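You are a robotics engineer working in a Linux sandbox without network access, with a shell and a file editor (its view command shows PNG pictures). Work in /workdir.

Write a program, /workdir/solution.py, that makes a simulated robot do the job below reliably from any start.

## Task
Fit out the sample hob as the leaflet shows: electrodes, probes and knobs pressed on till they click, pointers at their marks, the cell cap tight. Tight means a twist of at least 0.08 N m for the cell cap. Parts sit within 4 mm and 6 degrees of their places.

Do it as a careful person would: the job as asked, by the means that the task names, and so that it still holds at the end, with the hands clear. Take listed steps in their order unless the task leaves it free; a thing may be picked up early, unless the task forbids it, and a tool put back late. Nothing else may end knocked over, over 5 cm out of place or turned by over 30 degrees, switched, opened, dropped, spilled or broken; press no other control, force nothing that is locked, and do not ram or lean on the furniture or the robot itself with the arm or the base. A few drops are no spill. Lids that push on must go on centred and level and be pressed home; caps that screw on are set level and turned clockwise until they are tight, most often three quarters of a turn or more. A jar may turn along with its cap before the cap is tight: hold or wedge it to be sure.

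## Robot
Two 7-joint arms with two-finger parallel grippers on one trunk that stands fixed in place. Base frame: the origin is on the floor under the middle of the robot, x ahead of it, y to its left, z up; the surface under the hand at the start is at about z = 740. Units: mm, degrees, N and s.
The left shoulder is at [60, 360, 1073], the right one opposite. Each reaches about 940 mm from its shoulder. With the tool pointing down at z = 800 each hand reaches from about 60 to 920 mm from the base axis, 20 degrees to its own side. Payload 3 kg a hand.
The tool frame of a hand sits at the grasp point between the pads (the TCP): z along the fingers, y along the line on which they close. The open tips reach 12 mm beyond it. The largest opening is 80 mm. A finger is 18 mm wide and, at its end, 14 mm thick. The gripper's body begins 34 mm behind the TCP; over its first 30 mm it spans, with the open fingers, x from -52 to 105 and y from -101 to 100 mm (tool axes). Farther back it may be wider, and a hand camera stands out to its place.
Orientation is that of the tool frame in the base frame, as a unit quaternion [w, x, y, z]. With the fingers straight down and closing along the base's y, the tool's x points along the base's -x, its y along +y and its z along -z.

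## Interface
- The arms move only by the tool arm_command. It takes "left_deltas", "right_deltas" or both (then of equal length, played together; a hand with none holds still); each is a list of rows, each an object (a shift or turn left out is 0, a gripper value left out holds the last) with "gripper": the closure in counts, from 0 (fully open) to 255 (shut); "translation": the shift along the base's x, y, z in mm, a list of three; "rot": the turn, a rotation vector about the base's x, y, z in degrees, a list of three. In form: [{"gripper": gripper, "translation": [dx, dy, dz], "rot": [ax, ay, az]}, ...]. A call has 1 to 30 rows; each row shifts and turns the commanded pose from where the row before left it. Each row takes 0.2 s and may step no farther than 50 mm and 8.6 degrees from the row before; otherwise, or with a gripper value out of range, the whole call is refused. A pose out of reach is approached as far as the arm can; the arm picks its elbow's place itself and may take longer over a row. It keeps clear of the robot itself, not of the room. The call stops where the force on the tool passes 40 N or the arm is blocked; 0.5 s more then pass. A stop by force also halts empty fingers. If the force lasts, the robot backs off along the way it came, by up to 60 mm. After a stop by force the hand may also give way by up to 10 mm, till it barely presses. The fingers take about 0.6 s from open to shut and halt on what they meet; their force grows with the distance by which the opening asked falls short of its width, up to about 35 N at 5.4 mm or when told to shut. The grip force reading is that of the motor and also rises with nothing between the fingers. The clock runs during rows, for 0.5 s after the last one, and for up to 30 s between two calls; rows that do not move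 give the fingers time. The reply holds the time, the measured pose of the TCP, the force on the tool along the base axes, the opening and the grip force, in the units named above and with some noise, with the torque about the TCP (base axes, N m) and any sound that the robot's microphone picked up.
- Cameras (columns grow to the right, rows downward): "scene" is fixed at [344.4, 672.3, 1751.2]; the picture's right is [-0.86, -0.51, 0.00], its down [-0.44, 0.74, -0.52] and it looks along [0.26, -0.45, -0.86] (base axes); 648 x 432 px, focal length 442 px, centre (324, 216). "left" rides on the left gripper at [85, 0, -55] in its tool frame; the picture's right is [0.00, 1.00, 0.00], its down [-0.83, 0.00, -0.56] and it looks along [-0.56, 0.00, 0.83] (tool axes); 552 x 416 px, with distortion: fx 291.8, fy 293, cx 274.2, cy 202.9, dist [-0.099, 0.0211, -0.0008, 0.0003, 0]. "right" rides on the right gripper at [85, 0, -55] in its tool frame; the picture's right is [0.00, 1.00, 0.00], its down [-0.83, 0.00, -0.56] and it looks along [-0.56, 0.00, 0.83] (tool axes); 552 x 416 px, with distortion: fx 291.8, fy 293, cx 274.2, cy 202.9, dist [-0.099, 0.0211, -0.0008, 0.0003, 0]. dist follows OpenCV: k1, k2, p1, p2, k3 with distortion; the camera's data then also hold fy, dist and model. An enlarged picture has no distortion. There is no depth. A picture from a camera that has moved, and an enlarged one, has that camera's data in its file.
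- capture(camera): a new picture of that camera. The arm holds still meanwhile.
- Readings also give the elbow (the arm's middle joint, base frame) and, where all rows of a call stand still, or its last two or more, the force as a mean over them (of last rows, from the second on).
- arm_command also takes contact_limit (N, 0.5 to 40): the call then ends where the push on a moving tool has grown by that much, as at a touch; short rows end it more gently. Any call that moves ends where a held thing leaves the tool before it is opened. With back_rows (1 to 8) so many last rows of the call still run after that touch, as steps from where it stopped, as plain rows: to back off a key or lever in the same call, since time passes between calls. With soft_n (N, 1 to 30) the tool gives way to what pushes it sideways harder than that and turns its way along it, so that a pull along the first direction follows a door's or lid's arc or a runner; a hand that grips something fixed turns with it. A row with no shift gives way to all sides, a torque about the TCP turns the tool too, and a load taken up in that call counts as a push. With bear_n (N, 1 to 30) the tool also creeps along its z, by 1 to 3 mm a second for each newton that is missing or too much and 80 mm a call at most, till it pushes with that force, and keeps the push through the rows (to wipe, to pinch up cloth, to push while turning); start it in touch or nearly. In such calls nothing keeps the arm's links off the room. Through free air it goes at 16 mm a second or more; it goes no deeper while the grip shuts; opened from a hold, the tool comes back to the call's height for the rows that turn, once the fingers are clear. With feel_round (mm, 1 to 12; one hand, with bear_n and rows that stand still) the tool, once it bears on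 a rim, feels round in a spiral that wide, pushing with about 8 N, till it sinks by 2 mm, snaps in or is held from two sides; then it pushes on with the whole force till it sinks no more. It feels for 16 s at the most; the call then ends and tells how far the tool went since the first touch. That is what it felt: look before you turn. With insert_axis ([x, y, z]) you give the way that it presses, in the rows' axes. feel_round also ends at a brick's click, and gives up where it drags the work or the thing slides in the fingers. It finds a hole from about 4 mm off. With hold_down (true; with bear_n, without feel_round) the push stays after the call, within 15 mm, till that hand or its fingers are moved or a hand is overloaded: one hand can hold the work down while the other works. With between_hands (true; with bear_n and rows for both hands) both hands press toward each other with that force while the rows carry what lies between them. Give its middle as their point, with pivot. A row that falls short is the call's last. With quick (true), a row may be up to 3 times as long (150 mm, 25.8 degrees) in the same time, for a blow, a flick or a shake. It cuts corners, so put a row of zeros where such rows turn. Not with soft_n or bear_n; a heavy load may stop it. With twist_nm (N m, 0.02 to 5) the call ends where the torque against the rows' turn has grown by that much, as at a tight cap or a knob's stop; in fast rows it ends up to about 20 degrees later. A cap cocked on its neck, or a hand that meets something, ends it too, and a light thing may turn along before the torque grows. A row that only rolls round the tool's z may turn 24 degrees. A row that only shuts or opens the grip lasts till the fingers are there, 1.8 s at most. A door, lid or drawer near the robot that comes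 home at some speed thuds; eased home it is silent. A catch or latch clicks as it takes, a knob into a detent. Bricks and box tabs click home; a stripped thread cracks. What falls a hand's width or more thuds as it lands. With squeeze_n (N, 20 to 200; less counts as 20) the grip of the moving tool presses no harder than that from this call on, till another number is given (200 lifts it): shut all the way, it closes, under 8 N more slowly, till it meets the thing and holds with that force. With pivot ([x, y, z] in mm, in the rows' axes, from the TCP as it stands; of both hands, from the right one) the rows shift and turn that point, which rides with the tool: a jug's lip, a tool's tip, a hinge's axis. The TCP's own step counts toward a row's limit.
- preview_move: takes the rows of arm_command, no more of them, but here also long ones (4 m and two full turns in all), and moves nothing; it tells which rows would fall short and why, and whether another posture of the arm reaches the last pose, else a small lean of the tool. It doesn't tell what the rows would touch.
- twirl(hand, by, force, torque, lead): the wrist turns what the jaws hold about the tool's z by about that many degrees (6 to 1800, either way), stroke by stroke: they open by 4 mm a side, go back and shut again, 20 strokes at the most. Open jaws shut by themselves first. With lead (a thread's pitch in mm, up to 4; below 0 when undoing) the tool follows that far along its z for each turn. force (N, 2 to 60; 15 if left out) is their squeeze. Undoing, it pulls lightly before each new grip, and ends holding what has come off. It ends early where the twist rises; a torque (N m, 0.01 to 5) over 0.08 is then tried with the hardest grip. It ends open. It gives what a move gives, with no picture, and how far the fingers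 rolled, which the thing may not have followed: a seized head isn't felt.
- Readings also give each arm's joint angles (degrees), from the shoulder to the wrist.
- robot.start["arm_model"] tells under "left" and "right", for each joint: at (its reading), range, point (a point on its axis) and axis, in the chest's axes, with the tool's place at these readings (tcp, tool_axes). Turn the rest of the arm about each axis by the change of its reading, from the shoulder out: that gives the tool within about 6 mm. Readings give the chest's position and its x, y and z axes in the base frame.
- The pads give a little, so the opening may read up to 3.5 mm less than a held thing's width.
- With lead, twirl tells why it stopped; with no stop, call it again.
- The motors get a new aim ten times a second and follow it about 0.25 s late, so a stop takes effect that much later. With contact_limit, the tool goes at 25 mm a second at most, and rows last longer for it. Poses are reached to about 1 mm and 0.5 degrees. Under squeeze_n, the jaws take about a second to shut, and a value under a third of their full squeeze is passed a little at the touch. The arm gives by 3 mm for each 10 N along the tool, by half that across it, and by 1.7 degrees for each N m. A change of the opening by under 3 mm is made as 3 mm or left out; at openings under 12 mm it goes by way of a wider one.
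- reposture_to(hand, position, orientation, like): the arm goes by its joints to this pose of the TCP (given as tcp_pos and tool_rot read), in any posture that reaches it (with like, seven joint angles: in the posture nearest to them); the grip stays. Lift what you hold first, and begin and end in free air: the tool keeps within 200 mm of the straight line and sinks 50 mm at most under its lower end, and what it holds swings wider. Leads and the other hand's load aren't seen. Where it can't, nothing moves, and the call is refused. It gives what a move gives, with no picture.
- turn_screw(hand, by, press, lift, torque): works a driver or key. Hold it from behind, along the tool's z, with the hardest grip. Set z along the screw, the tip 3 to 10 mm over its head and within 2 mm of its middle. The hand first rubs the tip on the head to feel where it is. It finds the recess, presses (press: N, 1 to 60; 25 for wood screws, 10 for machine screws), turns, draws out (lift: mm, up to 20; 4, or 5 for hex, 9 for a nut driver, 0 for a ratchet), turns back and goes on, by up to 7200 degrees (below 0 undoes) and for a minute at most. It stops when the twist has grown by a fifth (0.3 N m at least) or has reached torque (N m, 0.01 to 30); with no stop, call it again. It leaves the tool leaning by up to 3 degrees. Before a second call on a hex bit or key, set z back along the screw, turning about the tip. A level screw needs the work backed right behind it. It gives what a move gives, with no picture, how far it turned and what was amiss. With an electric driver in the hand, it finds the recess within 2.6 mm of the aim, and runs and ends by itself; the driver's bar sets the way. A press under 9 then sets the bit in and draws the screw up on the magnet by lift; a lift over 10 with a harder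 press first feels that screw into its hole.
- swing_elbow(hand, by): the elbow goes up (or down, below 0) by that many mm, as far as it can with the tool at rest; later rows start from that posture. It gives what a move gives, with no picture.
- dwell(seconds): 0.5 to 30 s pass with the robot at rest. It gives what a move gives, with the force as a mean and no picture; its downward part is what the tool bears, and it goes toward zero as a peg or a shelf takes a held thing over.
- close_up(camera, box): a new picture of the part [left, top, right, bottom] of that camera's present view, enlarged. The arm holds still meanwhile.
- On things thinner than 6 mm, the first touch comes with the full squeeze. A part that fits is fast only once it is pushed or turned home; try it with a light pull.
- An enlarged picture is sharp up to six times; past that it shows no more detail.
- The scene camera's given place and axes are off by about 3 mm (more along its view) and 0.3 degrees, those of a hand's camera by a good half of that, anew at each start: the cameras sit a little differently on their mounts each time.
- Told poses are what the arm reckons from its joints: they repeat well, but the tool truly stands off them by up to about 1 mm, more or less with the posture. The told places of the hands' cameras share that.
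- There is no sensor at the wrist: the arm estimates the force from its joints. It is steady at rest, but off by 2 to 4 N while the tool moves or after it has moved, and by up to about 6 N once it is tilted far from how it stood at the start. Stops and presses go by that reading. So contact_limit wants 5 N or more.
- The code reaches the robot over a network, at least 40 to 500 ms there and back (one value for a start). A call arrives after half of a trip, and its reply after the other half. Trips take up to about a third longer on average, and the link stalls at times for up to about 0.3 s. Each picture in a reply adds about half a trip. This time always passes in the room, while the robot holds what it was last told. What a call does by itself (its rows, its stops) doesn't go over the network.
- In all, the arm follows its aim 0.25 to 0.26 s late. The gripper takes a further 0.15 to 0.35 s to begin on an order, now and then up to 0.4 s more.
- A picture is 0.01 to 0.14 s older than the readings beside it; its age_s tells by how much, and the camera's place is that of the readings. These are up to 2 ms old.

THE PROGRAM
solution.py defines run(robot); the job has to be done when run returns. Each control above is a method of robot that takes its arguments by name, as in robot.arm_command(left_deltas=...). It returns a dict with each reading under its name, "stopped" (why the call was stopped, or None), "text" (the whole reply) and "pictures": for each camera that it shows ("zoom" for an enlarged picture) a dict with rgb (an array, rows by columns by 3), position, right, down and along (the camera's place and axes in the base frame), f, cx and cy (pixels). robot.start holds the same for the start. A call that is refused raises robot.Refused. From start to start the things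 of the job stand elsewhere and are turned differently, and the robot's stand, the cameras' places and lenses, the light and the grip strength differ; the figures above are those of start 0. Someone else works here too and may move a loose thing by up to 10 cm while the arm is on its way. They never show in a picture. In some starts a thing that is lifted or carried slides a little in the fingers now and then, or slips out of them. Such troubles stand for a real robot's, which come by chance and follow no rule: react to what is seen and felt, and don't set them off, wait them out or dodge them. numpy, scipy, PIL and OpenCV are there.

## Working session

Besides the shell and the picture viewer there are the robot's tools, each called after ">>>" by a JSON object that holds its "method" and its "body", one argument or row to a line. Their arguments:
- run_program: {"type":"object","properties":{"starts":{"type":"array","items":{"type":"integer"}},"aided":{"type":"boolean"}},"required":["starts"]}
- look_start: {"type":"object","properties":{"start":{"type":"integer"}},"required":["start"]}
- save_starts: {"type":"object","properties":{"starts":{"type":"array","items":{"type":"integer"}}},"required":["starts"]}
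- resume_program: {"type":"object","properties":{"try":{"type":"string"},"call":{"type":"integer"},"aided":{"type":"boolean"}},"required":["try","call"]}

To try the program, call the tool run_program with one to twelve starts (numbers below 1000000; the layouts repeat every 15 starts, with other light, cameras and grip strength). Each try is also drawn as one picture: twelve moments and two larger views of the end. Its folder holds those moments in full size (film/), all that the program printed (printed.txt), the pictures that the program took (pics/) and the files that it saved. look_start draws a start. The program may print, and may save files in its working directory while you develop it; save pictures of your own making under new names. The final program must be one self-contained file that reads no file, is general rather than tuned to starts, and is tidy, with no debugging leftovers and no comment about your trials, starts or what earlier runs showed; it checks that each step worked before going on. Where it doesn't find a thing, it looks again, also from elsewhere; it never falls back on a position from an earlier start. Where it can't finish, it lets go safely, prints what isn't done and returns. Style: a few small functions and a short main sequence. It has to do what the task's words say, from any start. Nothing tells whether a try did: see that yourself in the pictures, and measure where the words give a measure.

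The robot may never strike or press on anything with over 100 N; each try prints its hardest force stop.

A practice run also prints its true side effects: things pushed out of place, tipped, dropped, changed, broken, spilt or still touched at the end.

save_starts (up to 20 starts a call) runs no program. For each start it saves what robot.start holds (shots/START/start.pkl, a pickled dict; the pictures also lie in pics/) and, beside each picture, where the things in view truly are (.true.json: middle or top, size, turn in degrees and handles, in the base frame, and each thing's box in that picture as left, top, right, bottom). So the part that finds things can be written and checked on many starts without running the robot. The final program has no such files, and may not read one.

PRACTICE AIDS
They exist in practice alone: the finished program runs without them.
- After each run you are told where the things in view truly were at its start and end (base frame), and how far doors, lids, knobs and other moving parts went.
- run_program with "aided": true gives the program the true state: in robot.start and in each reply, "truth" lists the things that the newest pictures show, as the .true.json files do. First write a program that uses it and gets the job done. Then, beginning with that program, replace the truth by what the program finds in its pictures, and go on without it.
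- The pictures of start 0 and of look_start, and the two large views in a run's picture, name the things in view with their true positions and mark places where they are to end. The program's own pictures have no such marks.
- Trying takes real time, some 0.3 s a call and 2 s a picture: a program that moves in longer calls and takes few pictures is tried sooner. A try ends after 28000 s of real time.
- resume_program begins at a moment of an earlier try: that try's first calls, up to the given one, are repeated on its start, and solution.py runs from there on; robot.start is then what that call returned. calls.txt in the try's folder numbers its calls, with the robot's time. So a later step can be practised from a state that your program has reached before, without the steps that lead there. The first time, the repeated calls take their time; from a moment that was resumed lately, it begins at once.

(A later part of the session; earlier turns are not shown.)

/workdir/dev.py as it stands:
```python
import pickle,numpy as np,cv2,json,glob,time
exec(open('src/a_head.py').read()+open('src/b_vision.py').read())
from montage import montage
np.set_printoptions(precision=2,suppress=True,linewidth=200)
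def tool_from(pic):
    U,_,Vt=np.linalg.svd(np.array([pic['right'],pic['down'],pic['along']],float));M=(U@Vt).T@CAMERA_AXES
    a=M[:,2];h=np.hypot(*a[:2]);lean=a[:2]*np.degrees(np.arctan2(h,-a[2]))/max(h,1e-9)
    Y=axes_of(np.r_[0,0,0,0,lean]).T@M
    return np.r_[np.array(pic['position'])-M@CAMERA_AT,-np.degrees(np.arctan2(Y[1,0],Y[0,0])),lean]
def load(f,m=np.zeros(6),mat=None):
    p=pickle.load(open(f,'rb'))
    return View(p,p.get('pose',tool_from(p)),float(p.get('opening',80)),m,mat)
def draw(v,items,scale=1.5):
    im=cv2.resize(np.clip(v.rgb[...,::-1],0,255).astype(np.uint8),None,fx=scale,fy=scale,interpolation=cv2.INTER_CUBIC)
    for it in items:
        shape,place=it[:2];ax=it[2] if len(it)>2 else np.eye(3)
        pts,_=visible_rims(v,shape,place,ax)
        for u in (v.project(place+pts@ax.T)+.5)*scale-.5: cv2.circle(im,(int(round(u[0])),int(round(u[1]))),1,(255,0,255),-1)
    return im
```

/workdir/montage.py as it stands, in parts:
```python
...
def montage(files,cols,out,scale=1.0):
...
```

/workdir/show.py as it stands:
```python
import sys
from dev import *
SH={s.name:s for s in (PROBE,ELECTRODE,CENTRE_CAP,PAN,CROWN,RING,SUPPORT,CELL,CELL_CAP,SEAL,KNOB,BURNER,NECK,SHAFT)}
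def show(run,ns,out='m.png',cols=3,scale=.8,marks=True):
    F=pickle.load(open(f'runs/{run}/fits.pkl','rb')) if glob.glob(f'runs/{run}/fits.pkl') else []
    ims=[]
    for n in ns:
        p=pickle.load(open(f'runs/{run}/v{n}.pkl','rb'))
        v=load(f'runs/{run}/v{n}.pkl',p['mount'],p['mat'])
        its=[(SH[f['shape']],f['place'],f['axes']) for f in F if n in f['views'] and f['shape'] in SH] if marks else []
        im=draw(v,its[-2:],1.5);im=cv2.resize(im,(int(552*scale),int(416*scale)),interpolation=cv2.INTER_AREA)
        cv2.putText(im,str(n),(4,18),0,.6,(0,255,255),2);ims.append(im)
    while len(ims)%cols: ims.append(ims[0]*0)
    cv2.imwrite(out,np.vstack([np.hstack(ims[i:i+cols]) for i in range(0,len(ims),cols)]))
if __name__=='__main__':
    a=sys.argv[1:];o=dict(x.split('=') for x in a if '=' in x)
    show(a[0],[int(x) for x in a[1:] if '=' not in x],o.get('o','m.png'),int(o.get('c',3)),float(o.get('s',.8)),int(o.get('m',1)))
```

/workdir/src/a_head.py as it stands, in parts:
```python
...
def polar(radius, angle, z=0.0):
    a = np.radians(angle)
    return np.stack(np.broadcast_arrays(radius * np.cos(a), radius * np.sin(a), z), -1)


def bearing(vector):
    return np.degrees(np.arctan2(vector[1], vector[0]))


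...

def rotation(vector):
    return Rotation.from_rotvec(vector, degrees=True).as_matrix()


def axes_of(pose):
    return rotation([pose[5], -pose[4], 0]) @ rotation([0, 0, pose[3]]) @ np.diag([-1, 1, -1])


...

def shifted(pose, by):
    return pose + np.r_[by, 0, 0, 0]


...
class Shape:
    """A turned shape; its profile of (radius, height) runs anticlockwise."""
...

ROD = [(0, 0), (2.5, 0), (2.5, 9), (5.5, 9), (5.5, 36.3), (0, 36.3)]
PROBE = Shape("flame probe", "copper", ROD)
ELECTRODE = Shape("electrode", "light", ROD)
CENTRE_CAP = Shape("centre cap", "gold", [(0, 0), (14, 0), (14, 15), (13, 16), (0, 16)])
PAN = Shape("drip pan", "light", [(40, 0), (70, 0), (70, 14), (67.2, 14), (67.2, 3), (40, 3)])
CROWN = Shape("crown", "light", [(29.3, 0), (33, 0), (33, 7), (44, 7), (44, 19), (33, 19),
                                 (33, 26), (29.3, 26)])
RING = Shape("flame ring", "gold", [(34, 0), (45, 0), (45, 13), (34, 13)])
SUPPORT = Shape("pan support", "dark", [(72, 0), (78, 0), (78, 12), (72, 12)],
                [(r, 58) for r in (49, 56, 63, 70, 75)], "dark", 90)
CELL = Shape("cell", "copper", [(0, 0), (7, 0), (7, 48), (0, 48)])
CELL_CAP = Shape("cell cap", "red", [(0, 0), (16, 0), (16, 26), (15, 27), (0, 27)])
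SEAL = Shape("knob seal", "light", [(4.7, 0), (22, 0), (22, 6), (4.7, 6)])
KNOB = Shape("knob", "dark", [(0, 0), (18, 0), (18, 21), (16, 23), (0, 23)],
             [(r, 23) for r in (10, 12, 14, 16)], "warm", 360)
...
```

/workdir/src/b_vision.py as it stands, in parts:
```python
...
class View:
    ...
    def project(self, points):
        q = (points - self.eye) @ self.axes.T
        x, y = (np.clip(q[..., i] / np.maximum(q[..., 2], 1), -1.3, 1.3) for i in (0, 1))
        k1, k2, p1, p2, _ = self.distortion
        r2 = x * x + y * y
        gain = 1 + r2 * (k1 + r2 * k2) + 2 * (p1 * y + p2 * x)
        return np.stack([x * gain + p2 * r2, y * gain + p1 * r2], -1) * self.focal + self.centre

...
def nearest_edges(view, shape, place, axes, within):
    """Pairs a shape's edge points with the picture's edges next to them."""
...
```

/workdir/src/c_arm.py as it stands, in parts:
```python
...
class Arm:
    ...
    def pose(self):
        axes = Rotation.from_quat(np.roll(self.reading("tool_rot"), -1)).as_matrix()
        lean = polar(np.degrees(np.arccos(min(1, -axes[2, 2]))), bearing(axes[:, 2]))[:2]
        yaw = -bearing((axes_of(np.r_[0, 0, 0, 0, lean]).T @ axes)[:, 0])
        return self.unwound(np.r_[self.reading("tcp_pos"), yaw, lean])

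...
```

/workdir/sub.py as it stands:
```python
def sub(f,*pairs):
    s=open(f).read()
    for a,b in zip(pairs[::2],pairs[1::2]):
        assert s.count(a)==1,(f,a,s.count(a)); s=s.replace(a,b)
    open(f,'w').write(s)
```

```bash
cd /workdir && cat $(ls -d runs/* | tail -1)/log.txt
```

```text
go meas-aim [ 0.7   0.4  -0.2  -0.23 -0.24  0.1 ] meas-want [ 0.7   0.4  -0.2  -0.23 -0.24  0.1 ] q [  12.   18.    9.  130.  -15.   24. -146.] F [-0.6  1.   0.1]
 rest meas-aim [ 0.7   0.5   0.1   0.   -0.24  0.  ] meas-want [ 0.7   0.5   0.1   0.   -0.24  0.  ] q [  12.   18.    9.  130.  -15.   24. -146.] F [-1.2  0.6 -0.1]
 fix meas-aim [ 0.8   0.    0.7  -0.   -0.03  0.23] meas-want [ 0.1  -0.5   0.6  -0.    0.21  0.23] q [  12.   18.    9.  130.  -16.   24. -145.] F [-0.6 -0.1  0. ]
 fix meas-aim [ 1.2   0.2  -0.2   0.   -0.05 -0.23] meas-want [ 0.4   0.2  -0.9   0.   -0.02 -0.46] q [  12.   18.   10.  130.  -15.   24. -146.] F [ 0.1 -1.   0.1]
 down meas-aim [ 1.5   0.2   0.7   0.12 -0.05 -0.1 ] meas-want [ 0.7   0.2   0.    0.12 -0.02 -0.33] q [  12.   19.    9.  130.  -16.   22. -145.] F [-1.3  0.1 -0.2]
 down meas-aim [ 0.9   0.3   0.2   0.12 -0.05 -0.1 ] meas-want [ 0.1   0.3  -0.5   0.12 -0.02 -0.33] q [  13.   22.    8.  130.  -18.   20. -144.] F [-0.9 -1.  -0.1]
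 up meas-aim [ 1.1   0.    0.5   0.    0.07 -0.23] meas-want [ 0.3   0.   -0.2   0.    0.1  -0.46] q [  11.   18.   10.  130.  -15.   24. -146.] F [-0.1  0.2 -0.8]
go meas-aim [ 0.9   0.8   0.7   0.35  0.04 -0.05] meas-want [ 0.9   0.8   0.7   0.35  0.04 -0.05] q [   5.   41.    7.   90.  -15.   30. -158.] F [-2.  -0.6  0. ]
 rest meas-aim [ 0.7   0.5   0.4   0.35  0.17 -0.05] meas-want [ 0.7   0.5   0.4   0.35  0.17 -0.05] q [   5.   41.    7.   91.  -16.   29. -158.] F [-2.6 -0.4 -0.7]
 fix meas-aim [0.7  0.2  0.9  0.12 0.21 0.14] meas-want [ 0.   -0.3   0.5  -0.23  0.04  0.19] q [   5.   41.    7.   91.  -16.   30. -159.] F [-1.1 -0.4  0.6]
 fix meas-aim [ 1.    0.1   0.3   0.    0.01 -0.11] meas-want [ 0.3  -0.1  -0.6  -0.12 -0.19 -0.25] q [   4.   41.    7.   90.  -15.   30. -159.] F [-1.5  0.  -1. ]
 down meas-aim [ 1.3   0.    0.6  -0.12  0.13 -0.13] meas-want [ 0.6  -0.2  -0.3  -0.23 -0.08 -0.27] q [   4.   42.    7.   90.  -16.   29. -159.] F [-2.1 -1.1  0.5]
 down meas-aim [ 0.9   0.3   0.9   0.    0.13 -0.11] meas-want [ 0.2   0.1   0.   -0.12 -0.08 -0.25] q [   5.   44.    7.   90.  -16.   27. -158.] F [-1.7 -1.1  0.8]
 up meas-aim [ 0.4   0.3   0.7  -0.12  0.13 -0.13] meas-want [-0.3   0.1  -0.2  -0.23 -0.08 -0.27] q [   4.   41.    8.   91.  -16.   30. -159.] F [-1.5 -0.5  0.2]
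go meas-aim [-0.7   0.9  -0.9   0.26  0.1   0.06] meas-want [-0.7   0.9  -0.9   0.26  0.1   0.06] q [ 27.  27. -41. 125.  29.  38.  26.] F [-0.3  0.1  0.8]
 rest meas-aim [-0.5   1.   -0.8   0.   -0.06  0.1 ] meas-want [-0.5   1.   -0.8   0.   -0.06  0.1 ] q [ 27.  27. -41. 124.  29.  38.  26.] F [-0.6 -1.  -0.2]
 fix meas-aim [-0.4   1.   -0.6   0.   -0.11  0.2 ] meas-want [ 0.1   0.    0.2   0.   -0.06  0.1 ] q [ 27.  27. -41. 124.  29.  38.  26.] F [-0.7  0.2 -0.8]
 fix meas-aim [-0.4   1.1  -0.4   0.    0.06 -0.1 ] meas-want [ 0.    0.1   0.2   0.    0.17 -0.3 ] q [ 26.  27. -40. 124.  29.  38.  25.] F [-0.3  0.1 -0.1]
 down meas-aim [-0.5   0.6  -0.7   0.    0.06 -0.1 ] meas-want [-0.1  -0.4  -0.1   0.    0.17 -0.3 ] q [ 26.  28. -39. 124.  31.  37.  24.] F [-0.9  0.9  0.4]
 down meas-aim [-0.6   0.8  -0.6   0.    0.06 -0.1 ] meas-want [-0.2  -0.2   0.    0.    0.17 -0.3 ] q [ 24.  31. -37. 124.  33.  35.  23.] F [-0.5  0.   1.1]
 up meas-aim [-1.3   1.2  -0.9   0.    0.11 -0.2 ] meas-want [-0.9   0.2  -0.3   0.    0.23 -0.4 ] q [ 28.  27. -42. 125.  30.  38.  25.] F [-0.2  1.5 -0.5]
go meas-aim [-0.7   0.9  -0.5   0.03 -0.13  0.32] meas-want [-0.7   0.9  -0.5   0.03 -0.13  0.32] q [ 46.  34. -33. 103.  23.  50.  47.] F [-1.  1. -1.]
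 rest meas-aim [-0.4   0.8  -1.2  -0.08 -0.15  0.06] meas-want [-0.4   0.8  -1.2  -0.08 -0.15  0.06] q [ 46.  34. -33. 103.  24.  50.  47.] F [-0.9  0.4  0. ]
 fix meas-aim [-0.4   1.   -1.2  -0.16 -0.3   0.12] meas-want [ 0.    0.2   0.   -0.08 -0.15  0.06] q [ 46.  34. -33. 103.  24.  50.  47.] F [-1.2  1.7 -1. ]
 fix meas-aim [-0.4   1.2  -1.1   0.23 -0.12 -0.3 ] meas-want [ 0.    0.2   0.1   0.39  0.18 -0.42] q [ 46.  34. -33. 103.  24.  50.  47.] F [-1.7  1.1 -0.3]
 down meas-aim [-0.1   0.6  -0.6   0.23 -0.02 -0.25] meas-want [ 0.3  -0.4   0.6   0.39  0.28 -0.38] q [ 45.  35. -32. 103.  24.  49.  47.] F [-1.2 -0.4  0.5]
 down meas-aim [-0.6   0.8  -1.1   0.23 -0.02 -0.25] meas-want [-0.2  -0.2   0.1   0.39  0.28 -0.38] q [ 45.  37. -31. 103.  26.  47.  46.] F [-0.6  0.1  1.8]
 up meas-aim [-0.8   1.3  -0.3   0.23 -0.06 -0.15] meas-want [-0.4   0.3   0.9   0.39  0.24 -0.27] q [ 46.  34. -33. 103.  23.  50.  47.] F [ 0.   0.  -0.6]
go meas-aim [-0.4   1.1  -0.2   0.35  0.1  -0.08] meas-want [-0.4   1.1  -0.2   0.35  0.1  -0.08] q [  16.   34.   25.  105.  -32.   39. -120.] F [-1.2  0.5 -0.4]
 rest meas-aim [-0.4   1.3  -0.6   0.12 -0.02  0.01] meas-want [-0.4   1.3  -0.6   0.12 -0.02  0.01] q [  16.   34.   25.  105.  -32.   39. -120.] F [-1.7  0.5 -0.7]
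 fix meas-aim [-0.3   1.3  -0.5   0.23 -0.03  0.02] meas-want [ 0.1   0.    0.1   0.12 -0.02  0.01] q [  16.   34.   25.  105.  -32.   39. -120.] F [-0.7  0.3 -1.4]
 fix meas-aim [-0.2   1.4  -0.3   0.35 -0.05  0.03] meas-want [ 0.1   0.1   0.2   0.12 -0.02  0.01] q [  16.   34.   25.  105.  -32.   39. -120.] F [-0.7  0.4 -1. ]
 down meas-aim [-0.1   1.4  -0.4   0.35 -0.05 -0.08] meas-want [ 0.2   0.1   0.1   0.12 -0.02 -0.1 ] q [  16.   35.   24.  105.  -33.   38. -120.] F [-1.9  0.4 -0.7]
 down meas-aim [-0.5   1.3  -0.7   0.35 -0.05 -0.08] meas-want [-0.2   0.   -0.2   0.12 -0.02 -0.1 ] q [  17.   37.   23.  105.  -34.   37. -118.] F [-0.2  0.2 -0.2]
 up meas-aim [-0.4   0.8  -0.4   0.35 -0.05  0.03] meas-want [-0.1  -0.5   0.1   0.12 -0.02  0.01] q [  16.   34.   25.  105.  -32.   39. -120.] F [-0.1 -0.5 -1.1]
go meas-aim [-0.9   0.9  -0.9   0.12 -0.08 -0.09] meas-want [-0.9   0.9  -0.9   0.12 -0.08 -0.09] q [  13.   56.   20.   66.  -34.   46. -137.] F [-0.4  0.6 -1.3]
 rest meas-aim [-0.8   1.   -1.    0.    0.15 -0.12] meas-want [-0.8   1.   -1.    0.    0.15 -0.12] q [  13.   56.   20.   66.  -34.   46. -137.] F [-0.5  0.9 -1.6]
 fix meas-aim [-0.8   1.   -0.7   0.    0.3  -0.23] meas-want [ 0.    0.    0.3   0.    0.15 -0.12] q [  13.   56.   20.   66.  -34.   46. -137.] F [-1.3  1.3 -1.4]
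 fix meas-aim [-0.7   0.8  -0.5  -0.12  0.11  0.1 ] meas-want [ 0.1  -0.2   0.2  -0.12 -0.19  0.33] q [  12.   56.   20.   66.  -34.   46. -138.] F [-1.3  1.4 -1. ]
 down meas-aim [-0.8   1.3  -0.3   0.    0.11  0.12] meas-want [ 0.    0.3   0.4   0.   -0.19  0.35] q [  12.   57.   20.   66.  -34.   45. -137.] F [-1.2  1.   0. ]
 down meas-aim [-0.7   1.3  -0.3  -0.12  0.11  0.1 ] meas-want [ 0.1   0.3   0.4  -0.12 -0.19  0.33] q [  13.   58.   19.   65.  -35.   43. -137.] F [-0.5  1.  -1.5]
 up meas-aim [-0.5   1.   -0.8   0.   -0.01  0.  ] meas-want [ 0.3   0.   -0.1  -0.   -0.3   0.23] q [  12.   56.   20.   65.  -34.   46. -138.] F [-1.9  0.7  1.5]
go meas-aim [-0.9   1.6   0.1  -0.25  0.18  0.37] meas-want [-0.9   1.6   0.1  -0.25  0.18  0.37] q [ -0.  19.   7. 129.  -3.  32. -51.] F [-0.4 -0.4  0.8]
 rest meas-aim [-0.9   1.4   0.1  -0.1   0.08  0.31] meas-want [-0.9   1.4   0.1  -0.1   0.08  0.31] q [ -0.  19.   7. 129.  -3.  32. -51.] F [-0.1 -0.7  1. ]
 fix meas-aim [-1.    0.9   0.2  -0.2  -0.1  -0.06] meas-want [-0.1  -0.5   0.1  -0.1  -0.18 -0.37] q [  0.  19.   6. 129.  -4.  33. -50.] F [ 0.3 -0.8  0.8]
 fix meas-aim [-0.7   1.4   0.1   0.22  0.12 -0.2 ] meas-want [ 0.3   0.5  -0.1   0.41  0.21 -0.14] q [ -0.  19.   6. 129.  -4.  32. -51.] F [ 0.3 -1.1  0.5]
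 down meas-aim [-1.2   1.3   0.1   0.22  0.12 -0.2 ] meas-want [-0.2   0.4  -0.1   0.41  0.21 -0.14] q [  0.  20.   6. 129.  -4.  31. -51.] F [ 0.8 -2.   0.2]
 down meas-aim [-0.8   1.1   0.2   0.32  0.17 -0.3 ] meas-want [ 0.2   0.2   0.    0.51  0.27 -0.24] q [  2.  23.   4. 129.  -4.  29. -52.] F [1.4 1.3 0.3]
 up meas-aim [-0.4   1.2  -0.4   0.22  0.12 -0.2 ] meas-want [ 0.6   0.3  -0.6   0.41  0.21 -0.14] q [  2.  19.   4. 129.  -3.  32. -52.] F [-0.6  0.  -1. ]
go meas-aim [-0.6   1.4   0.3   0.03 -0.17 -0.19] meas-want [-0.6   1.4   0.3   0.03 -0.17 -0.19] q [ 27.  44.   7.  78.  -6.  58. -10.] F [ 1.4  1.1 -0.9]
 rest meas-aim [-0.9   1.2  -0.2   0.18 -0.11 -0.04] meas-want [-0.9   1.2  -0.2   0.18 -0.11 -0.04] q [ 27.  44.   7.  79.  -6.  58. -11.] F [ 0.2  0.2 -1.6]
 fix meas-aim [-1.1   0.6  -0.3   0.36 -0.21 -0.09] meas-want [-0.2  -0.6  -0.1   0.18 -0.11 -0.04] q [ 26.  44.   7.  79.  -6.  58. -11.] F [ 0.4 -0.1 -0.8]
 fix meas-aim [-0.7   1.4  -0.4   0.02  0.06  0.15] meas-want [ 0.4   0.8  -0.1  -0.33  0.27  0.24] q [ 27.  44.   7.  79.  -5.  57. -10.] F [ 0.7  0.  -0.9]
 down meas-aim [-1.    1.3  -0.    0.02  0.06  0.15] meas-want [ 0.1   0.7   0.3  -0.33  0.27  0.24] q [ 27.  45.   7.  79.  -6.  56. -10.] F [-0.5  0.4 -0.8]
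 down meas-aim [-0.9   1.1  -0.5   0.02  0.06  0.15] meas-want [ 0.2   0.5  -0.2  -0.33  0.27  0.24] q [ 27.  46.   6.  79.  -6.  54. -10.] F [ 0.6  1.5 -2.1]
 up meas-aim [-1.3   1.   -0.3   0.02  0.06  0.15] meas-want [-0.2   0.4   0.   -0.33  0.27  0.24] q [ 27.  44.   7.  79.  -6.  57. -10.] F [-0.8  1.2 -1.1]
```

```bash
cd /workdir && python - <<'EOF'
from show import *
def V(r,n):
    p=pickle.load(open(f'runs/{r}/v{n}.pkl','rb'));return load(f'runs/{r}/v{n}.pkl',p['mount'],p['mat'])
def gam(im): return (255*(im/255.)**.6).astype(np.uint8)
a=gam(draw(V('014_start13',58),[(SUPPORT,np.array([810,221,843.]))],1.3))
b=gam(draw(V('014_start13',57),[(SUPPORT,np.array([817.4,428.4,740.]))],1.3))
c=gam(draw(V('014_start13',59),[(SUPPORT,np.array([811,221,798.]))],1.3))
d=gam(draw(V('014_start3',56),[],1.3))
montage([a,b,c,d],2,'m.png')
EOF
```

```text
(no output)
```

View /workdir/m.png

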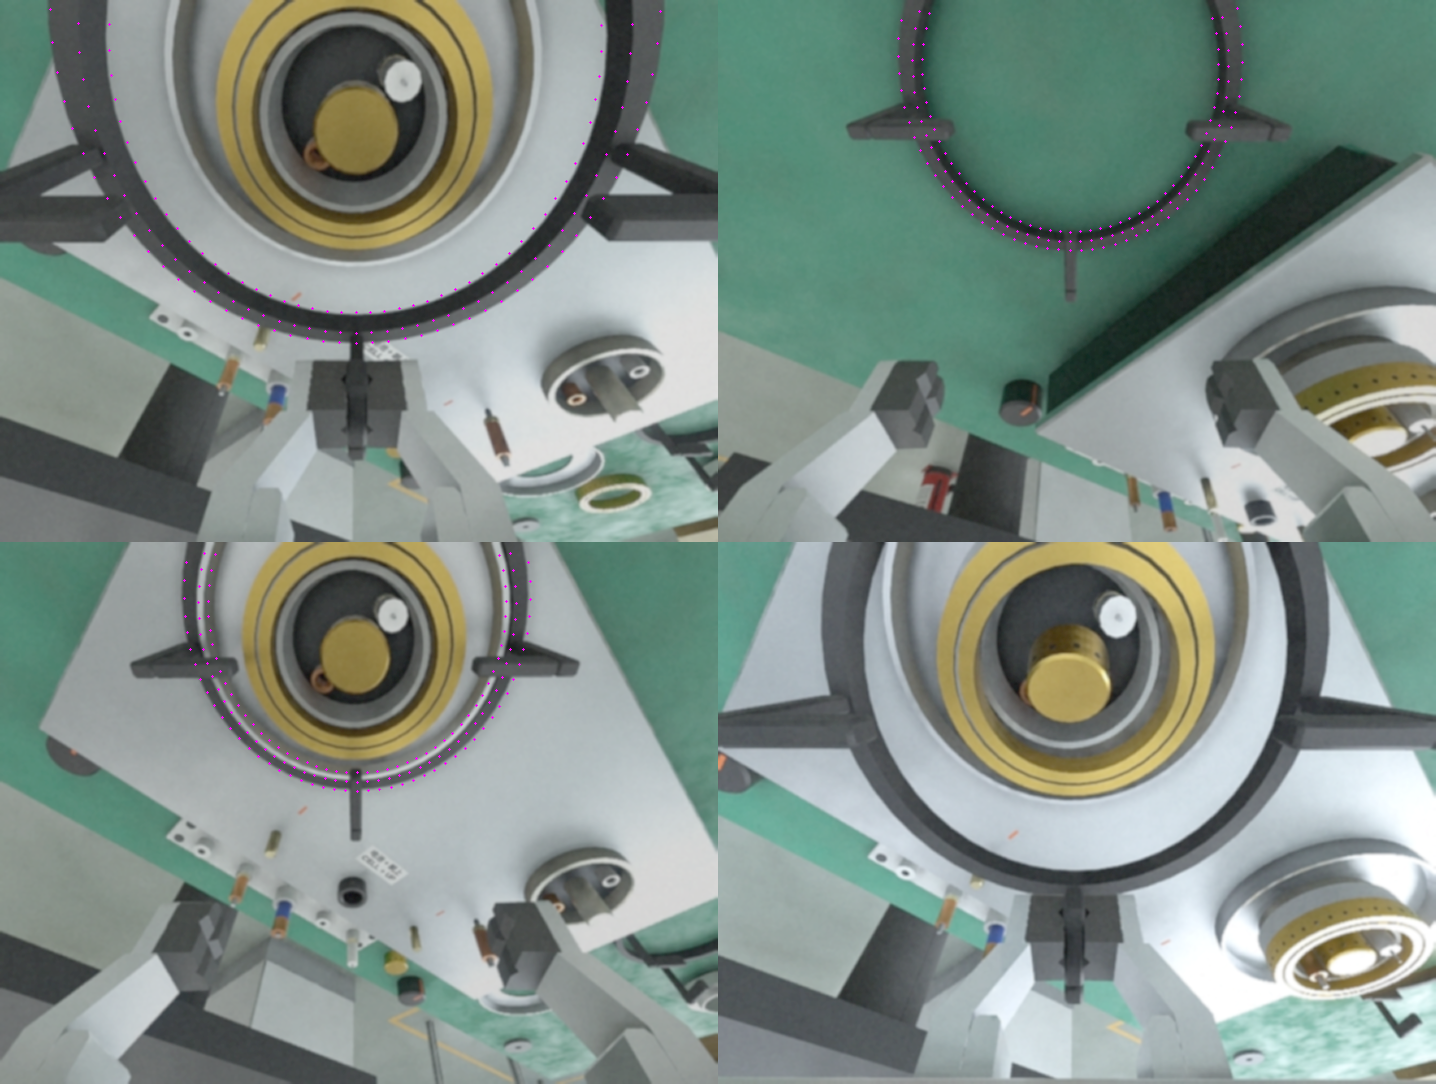

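```bash
cd /workdir && cat > prof.py <<'EOF'
from show import *
def V(r,n):
    p=pickle.load(open(f'runs/{r}/v{n}.pkl','rb'));return load(f'runs/{r}/v{n}.pkl',p['mount'],p['mat'])
def refine(make,p0,items,within=2,sig=2):
    """items: (view,place); make(p)->profile; per-view xy free"""
    p=np.array(p0,float);xy=np.zeros((len(items),2))
    for reach in within*np.array([1,.8,.6,.4,.3,.3,.3]):
        sh=Shape('x','dark',make(p));pairs=[]
        for (v,pl),d in zip(items,xy):
            pts,uv,nr,w=nearest_edges(v,sh,pl+np.r_[d,0],np.eye(3),reach)[:4]
            r=np.hypot(pts[:,0],pts[:,1]);idx=np.linalg.norm(np.c_[r,pts[:,2]][:,None]-sh.profile,axis=2).argmin(1)
            ok=np.linalg.norm(np.c_[r,pts[:,2]]-sh.profile[idx],axis=1)<1e-6
            pairs.append((pts[ok,:2]/r[ok,None],idx[ok],uv[ok],nr[ok],w[ok]))
        def res(x):
            pr=np.array(make(x[:len(p)]),float);out=[(x[:len(p)]-p0)/sig]
            for (v,pl),d,(u,idx,uv,nr,w) in zip(items,x[len(p):].reshape(-1,2),pairs):
                P=np.c_[u*pr[idx,:1],pr[idx,1]]+pl+np.r_[d,0]
                out+=[((v.project(P)-uv)*nr).sum(1)*w,d/2]
            return np.concatenate(out)
        x=least_squares(res,np.r_[p,xy.ravel()],loss='cauchy',f_scale=.8).x;p=x[:len(p)];xy=x[len(p):].reshape(-1,2)
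    return p,xy
def table_items(name,runs,seated=False):
    out=[]
    for r in runs:
        for f in pickle.load(open(f'runs/{r}/fits.pkl','rb')):
            if f['shape']==name and f['freedom'][2]==0 and f['q']>.45:
                v=V(r,f['views'][0])
                if v.opening>70: out.append((v,f['place']))
    return out
if __name__=='__main__':
    R=['014_start3','014_start13']
    it=table_items('pan support',R)+[(V('014_start13',58),np.array([810,221,843.])),(V('014_start13',59),np.array([811,221,798.]))]
    for h in (8,10,12): print(refine(lambda p:[(p[0],0),(p[1],0),(p[1],p[2]),(p[0],p[2])],[72,78,h],it))
    for name,sh in (('centre cap',CENTRE_CAP),('drip pan',PAN),('crown',CROWN),('flame ring',RING),('knob seal',SEAL),('knob',KNOB),('cell',CELL),('cell cap',CELL_CAP)):
        it=table_items(name,R);pr=sh.profile
        rs=sorted(set(pr[:,0])-{0});zs=sorted(set(pr[:,1])-{0})
        def make(p): return [((p[rs.index(r)] if r else 0),(p[len(rs)+zs.index(z)] if z else 0)) for r,z in pr]
        print(name,len(it),np.array(rs+zs),refine(make,rs+zs,it,1)[0])
    for r,n,pl in (('014_start3',25,[588.4,50.8,746]),('014_start3',17,[588.3,150.3,746]),('014_start13',27,[587.2,48.7,746])):
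        print(refine(lambda p:[(0,15),(5.5,15),(5.5,p[0]),(0,p[0])],[34.3],[(V(r,n),np.array(pl))],1))
EOF
python prof.py; python show.py 014_start13 12 24 27 s=1.1 c=3 m=0
```

```text
(array([72.12, 78.84, 10.33]), array([[-0.12, -0.09],
       [ 0.84,  0.68],
       [-0.24, -0.13],
       [ 0.97,  0.58],
       [-0.55, -1.  ],
       [-0.56,  1.57]]))
(array([72.13, 78.83, 10.32]), array([[-0.13, -0.09],
       [ 0.85,  0.68],
       [-0.24, -0.13],
       [ 0.98,  0.59],
       [-0.5 , -1.05],
       [-0.56,  1.54]]))
(array([72.12, 78.84, 10.31]), array([[-0.13, -0.09],
       [ 0.85,  0.68],
       [-0.24, -0.13],
       [ 0.98,  0.59],
       [-0.23, -1.23],
       [-0.58,  1.54]]))
centre cap 4 [13. 14. 15. 16.] [13.03 14.04 14.84 16.  ]
drip pan 4 [40.  67.2 70.   3.  14. ] [40.02 67.35 70.14  3.33 14.62]
crown 4 [29.3 33.  44.   7.  19.  26. ] [29.41 32.07 44.27  7.42 19.   25.95]
flame ring 4 [34. 45. 13.] [34.28 45.85 11.37]
knob seal 4 [ 4.7 22.   6. ] [ 4.71 22.51  4.43]
knob 4 [16. 18. 21. 23.] [15.99 17.96 20.84 23.08]
cell 3 [ 7. 48.] [ 7.08 46.9 ]
cell cap 2 [15. 16. 26. 27.] [15.09 16.1  24.97 30.27]
(array([37.39]), array([[-0.46, -0.43]]))
(array([34.16]), array([[-0.73,  0.03]]))
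(array([37.84]), array([[0.73, 0.08]]))
```

View /workdir/m.png

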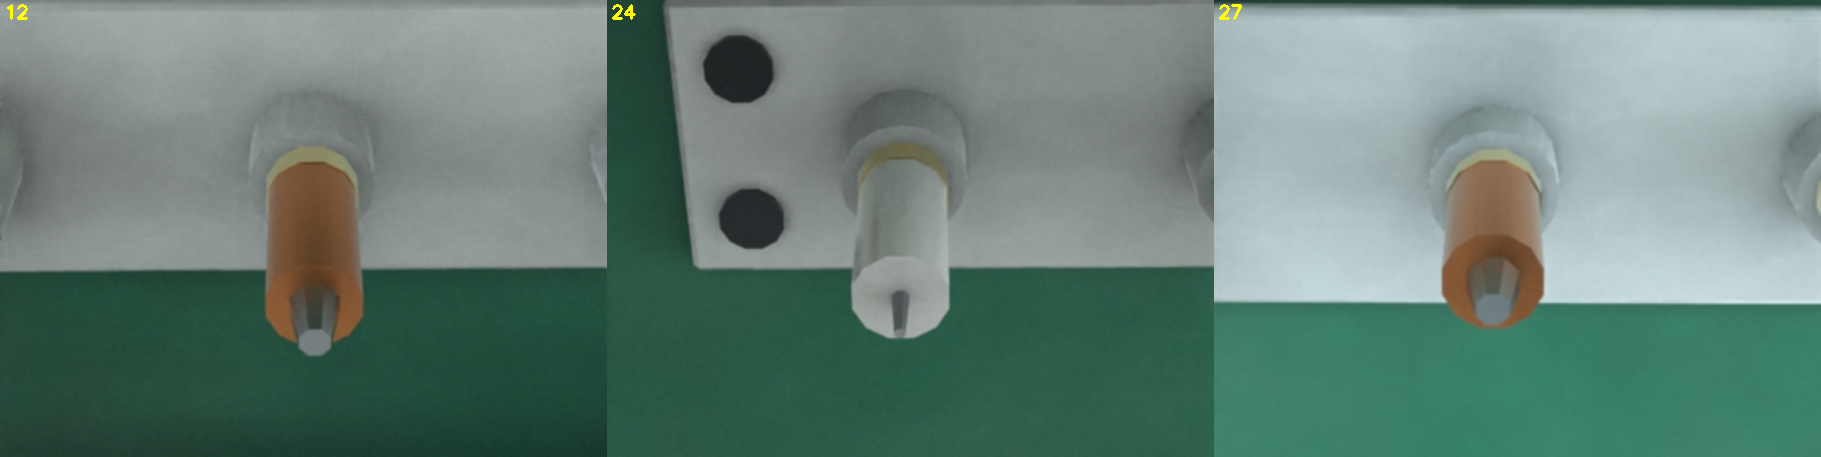

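```bash
cd /workdir && python - <<'EOF'
from prof import *
seen={}
for s in range(30):
    for t in json.load(open(f'shots/{s}/pics/000_scene.true.json'))['things']:
        seen.setdefault(t['name'],set()).add((tuple(t['size']),tuple(t['foot_top_z'])))
for k,v in seen.items(): print(k,v)
def gam(im): return (255*(im/255.)**.8).astype(np.uint8)
F=pickle.load(open('runs/014_start3/fits.pkl','rb'))
ims=[]
for n in (49,50,52,67,70,46):
    f=[f for f in F if n in f['views']][-1]
    ims.append(gam(draw(V('014_start3',n),[(SH[f['shape']],f['place'],f['axes'])],1.1)))
montage(ims,3,'m.png')
EOF
```

```text
drip pan {((140.0, 140.0, 14.0), (740.0, 754.0))}
burner crown {((88.0, 86.0, 26.0), (740.0, 766.0))}
flame ring {((90.0, 88.0, 13.0), (740.0, 753.0))}
centre cap {((28.0, 28.0, 16.0), (740.0, 756.0))}
pan support {((156.0, 156.0, 58.0), (740.0, 798.0))}
knob seal {((44.0, 44.0, 6.0), (740.0, 746.0))}
igniter cell {((14.0, 14.0, 50.0), (744.0, 794.0))}
burner electrode {((11.0, 11.0, 43.0), (746.0, 789.0))}
flame probe {((11.0, 11.0, 43.0), (746.0, 789.0))}
pointer knob {((36.0, 36.0, 23.0), (740.0, 763.0))}
```

View /workdir/m.png

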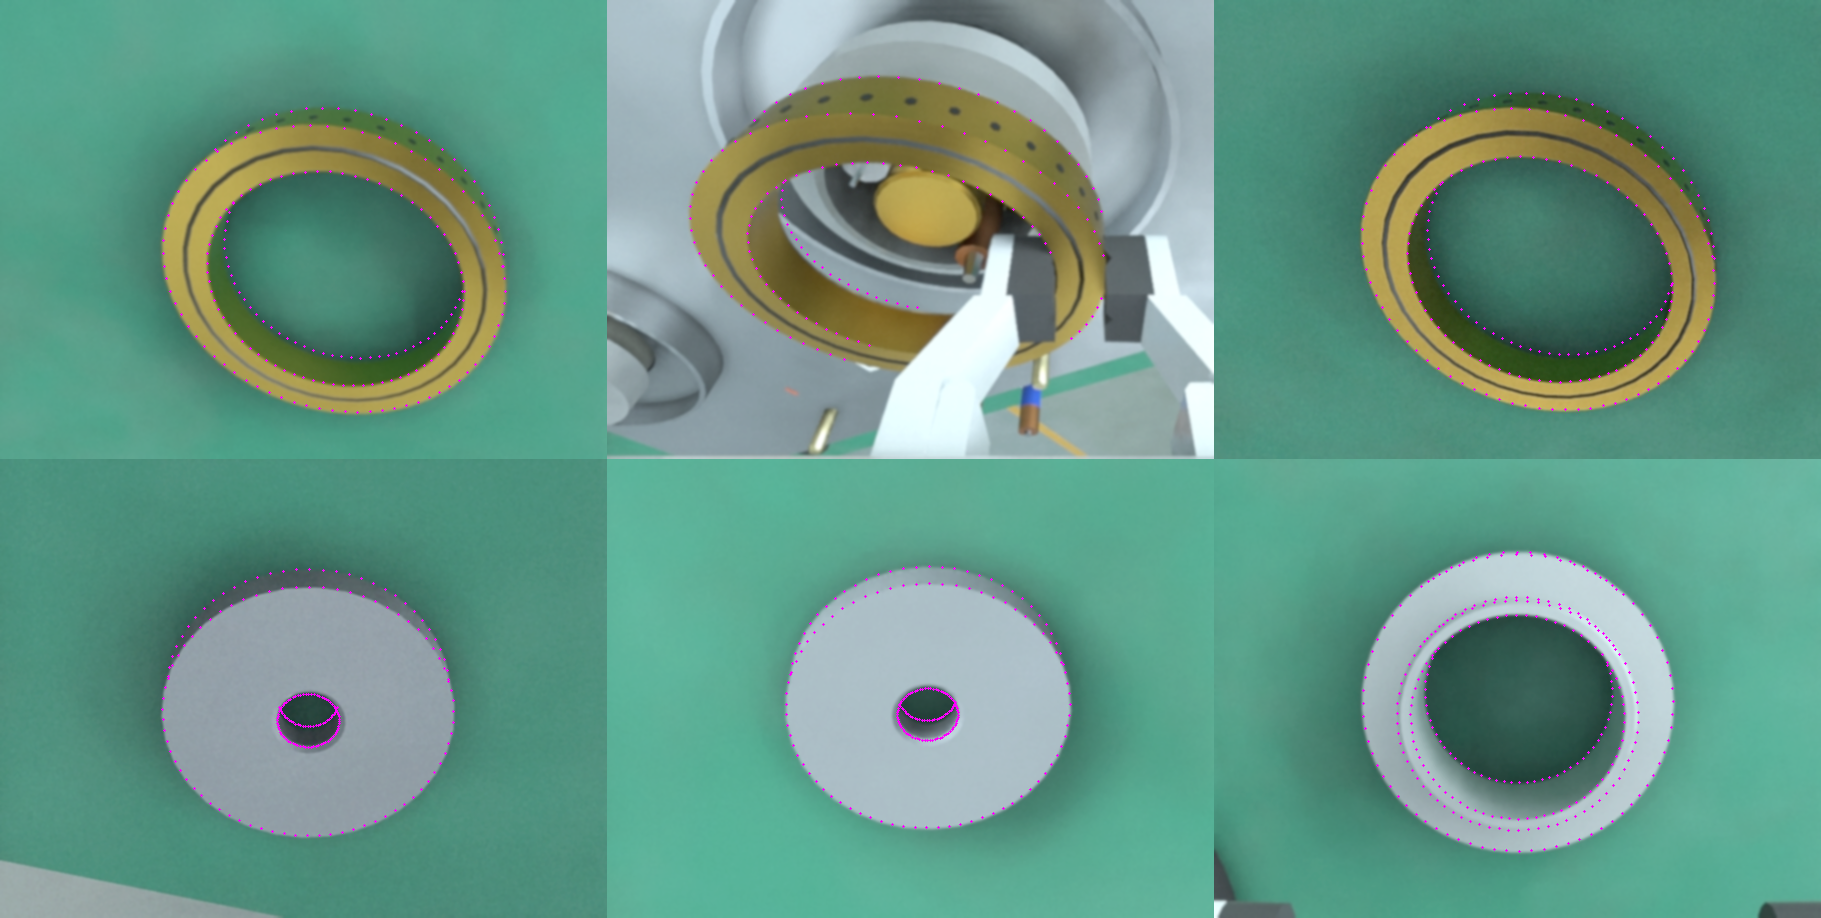

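```bash
cd /workdir && python - <<'EOF'
import sub
sub.sub('prof.py','xy=np.zeros((len(items),2))','xy=np.zeros((len(items),3))','nearest_edges(v,sh,pl+np.r_[d,0]','nearest_edges(v,sh,pl+d','x[len(p):].reshape(-1,2),pairs','x[len(p):].reshape(-1,3),pairs','+pl+np.r_[d,0]\n','+pl+d\n','xy=x[len(p):].reshape(-1,2)','xy=x[len(p):].reshape(-1,3)',"if f['shape']==name and f['freedom'][2]==0 and f['q']>.45:","if f['shape']==name and f['q']>.55 and f['axes'][2,2]>.9997:","if v.opening>70: out","out")
from prof import *
R=['014_start3','014_start13']
def go(name,make,p0,w=1):
    it=table_items(name,R);p,d=refine(make,p0,it,w);print(name,len(it),p,'dz',d[:,2].round(1))
go('flame ring',lambda p:[(36,0),(45,0),(45,p[0]),(p[1],p[0]),(p[1],p[2])],[12.5,34,2.5])
go('knob seal',lambda p:[(4.7,0),(22,0),(22,p[0]),(p[1],p[0]),(p[2],p[0]-1)],[6,5.6,4.7],.6)
go('crown',lambda p:[(p[0],0),(33,0),(33,7),(44,p[4]),(44,p[1]),(p[2],p[1]),(p[2],p[3]),(p[0],p[3])],[29.3,19,32.5,26,7])
go('drip pan',lambda p:[(p[0],0),(70,0),(70,p[1]),(p[2],p[1]),(p[2],p[3]),(p[0],p[3])],[40,14,67.2,3])
go('pan support',lambda p:[(p[0],0),(78,0),(78,p[1]),(p[0],p[1])],[72,10],2)
go('cell',lambda p:[(0,0),(7,0),(7,p[0]),(0,p[0])],[48])
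go('cell cap',lambda p:[(0,0),(16,0),(16,p[0]),(p[1],p[2]),(0,p[2])],[26,15,27])
go('electrode',lambda p:[(0,p[0]),(5.4,p[0]),(5.4,p[1]),(5.4,p[2]),(0,p[2])],[9,12,36.3])
it=[(V(r,n),np.array(pl)) for r,n,pl in (('014_start3',25,[588.4,50.8,746]),('014_start3',17,[588.3,150.3,746]),('014_start13',27,[587.2,48.7,746]),('014_start13',12,[588,150,746]),('014_start3',27,[789.4,-21.1,800]))]
mk=lambda p:[(0,9),(5.4,9),(5.4,p[0]),(5.4,p[1]),(p[2],p[1]),(p[3],43),(0,43)]
p,d=refine(mk,[12,34.5,3,1.8],it,1);print(p,d)
sh=Shape('','',mk(p))
montage([draw(v,[(sh,pl+x)],1) for (v,pl),x in zip(it,d)]+[draw(V('014_start3',62),[],1)],3,'m.png')
EOF
```

```text
flame ring 8 [12.7  33.81  1.32] dz [0.2 1.1 1.4 0.1 0.9 0.3 0.3 0.7]
knob seal 3 [5.41 5.45 4.67] dz [1.8 1.2 1.7]
crown 10 [29.29 18.73 31.93 25.72  7.19] dz [1.5 0.3 0.2 1.5 0.4 0.5 0.5 0.3 0.4 1. ]
drip pan 8 [40.01 14.62 67.29  3.08] dz [ 0.6 -0.5  0.4 -0.9 -0.6  0.3 -0.2 -0.8]
pan support 4 [71.37 10.37] dz [1.8 2.3 1.4 2.2]
cell 7 [45.98] dz [2.7 3.4 2.8 2.9 1.8 3.5 2.7]
cell cap 7 [26.04 15.   27.29] dz [ 0.4  0.9  1.1  0.4 -0.7 -0.1 -0.1]
electrode 6 [10.23 14.95 37.56] dz [ 0.7  0.3 -0.3  3.   0.2  1.9]
[12.87 36.24  2.85  1.77] [[-0.39 -0.39  1.61]
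 [-0.81  0.01  2.  ]
 [ 0.8  -0.08  1.94]
 [-1.3   0.21  2.04]
 [ 2.61 -0.15  1.81]]
```

View /workdir/m.png

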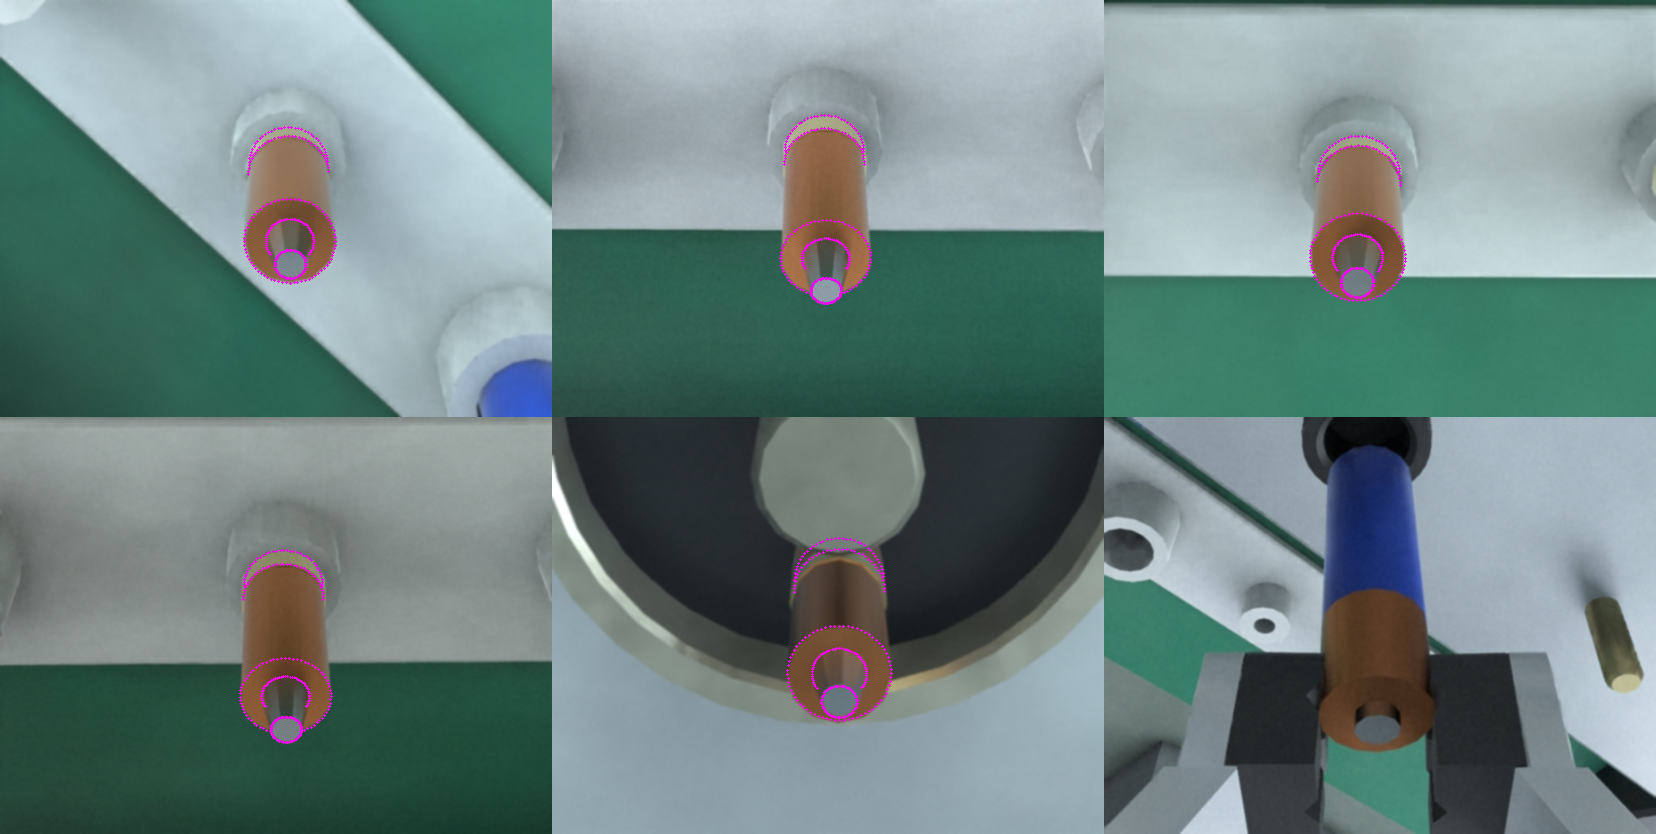

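```bash
cd /workdir && python - <<'EOF'
from prof import *
R=['014_start3','014_start13']
it=[(V(r,n),f['place']) for r,n in(('014_start3',62),('014_start3',16),('014_start13',64)) for f in pickle.load(open(f'runs/{r}/fits.pkl','rb')) if n in f['views']]
mk=lambda p:[(0,0),(7,0),(7,p[0]),(7,p[1]),(p[2],p[1]),(p[2],50),(0,50)]
for h in (30,33,36):
    p,d=refine(mk,[h,48,2.7],it,2);print(p,d.ravel())
EOF
python - <<'EOF'
import os;os.chdir('/workdir')
from sub import sub
sub('src/a_head.py',
'''def shifted(pose, by):''','''def pose_from(point, axes):
    lean = polar(np.degrees(np.arccos(min(1, -axes[2, 2]))), bearing(axes[:, 2]))[:2]
    yaw = -bearing((axes_of(np.r_[0, 0, 0, 0, lean]).T @ axes)[:, 0])
    return np.r_[point, yaw, lean]


def tipped(pose, turn, about):
    return pose_from(about + turn @ (pose[:3] - about), turn @ axes_of(pose))


def tilt_of(axes):
    return np.degrees(np.arccos(np.clip(axes[2, 2], -1, 1)))


def leaning(tilt, heading):
    """The turn that takes an upright thing's top towards heading."""
    return rotation(polar(tilt, heading + 90))


def shifted(pose, by):''',
'''ROD = [(0, 0), (2.5, 0), (2.5, 9), (5.5, 9), (5.5, 36.3), (0, 36.3)]
PROBE = Shape("flame probe", "copper", ROD)
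ELECTRODE = Shape("electrode", "light", ROD)''',
'''ROD = [(0, 0), (2.5, 0), (2.5, 9), (5.45, 9), (5.45, 13), (5.45, 36.2)]
PROBE = Shape("flame probe", "copper", ROD + [(2.9, 36.2), (1.8, 43), (0, 43)])
ELECTRODE = Shape("electrode", "light", ROD + [(1.2, 36.2), (.6, 43), (0, 43)])''',
'''[(40, 0), (70, 0), (70, 14), (67.2, 14), (67.2, 3), (40, 3)]''','''[(40, 0), (70, 0), (70, 14.4), (67.3, 14.4), (67.3, 3), (40, 3)]''',
'''[(29.3, 0), (33, 0), (33, 7), (44, 7), (44, 19), (33, 19),
                                 (33, 26), (29.3, 26)]''','''[(29.3, 0), (33, 0), (33, 7), (44, 7), (44, 19), (32, 19),
                                 (32, 26), (29.3, 26)]''',
'''[(34, 0), (45, 0), (45, 13), (34, 13)]''','''[(35.5, 0), (45, 0), (45, 12.8), (33.8, 12.8), (33.8, 1.7)]''',
'''[(72, 0), (78, 0), (78, 12), (72, 12)]''','''[(71.6, 0), (78.3, 0), (78.3, 10.4), (71.6, 10.4)]''',
'''[(4.7, 0), (22, 0), (22, 6), (4.7, 6)]''','''[(4.7, 0), (22, 0), (22, 6), (5.5, 6), (4.7, 5)]''',
'''MAT_PLACEHOLDER''' if 0 else '''def rotation(vector):''','''def rotation(vector):''')
EOF
```

```text
[28.01 47.09  2.61] [ 2.15  0.24  1.95 -1.22 -0.41  1.52  1.02  0.28  1.43]
[33.16 47.1   2.63] [ 2.12  0.23  1.93 -1.11 -0.41  1.43  1.08  0.31  1.47]
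[33.16 47.1   2.63] [ 2.1   0.21  1.91 -1.11 -0.4   1.44  1.08  0.31  1.47]
```

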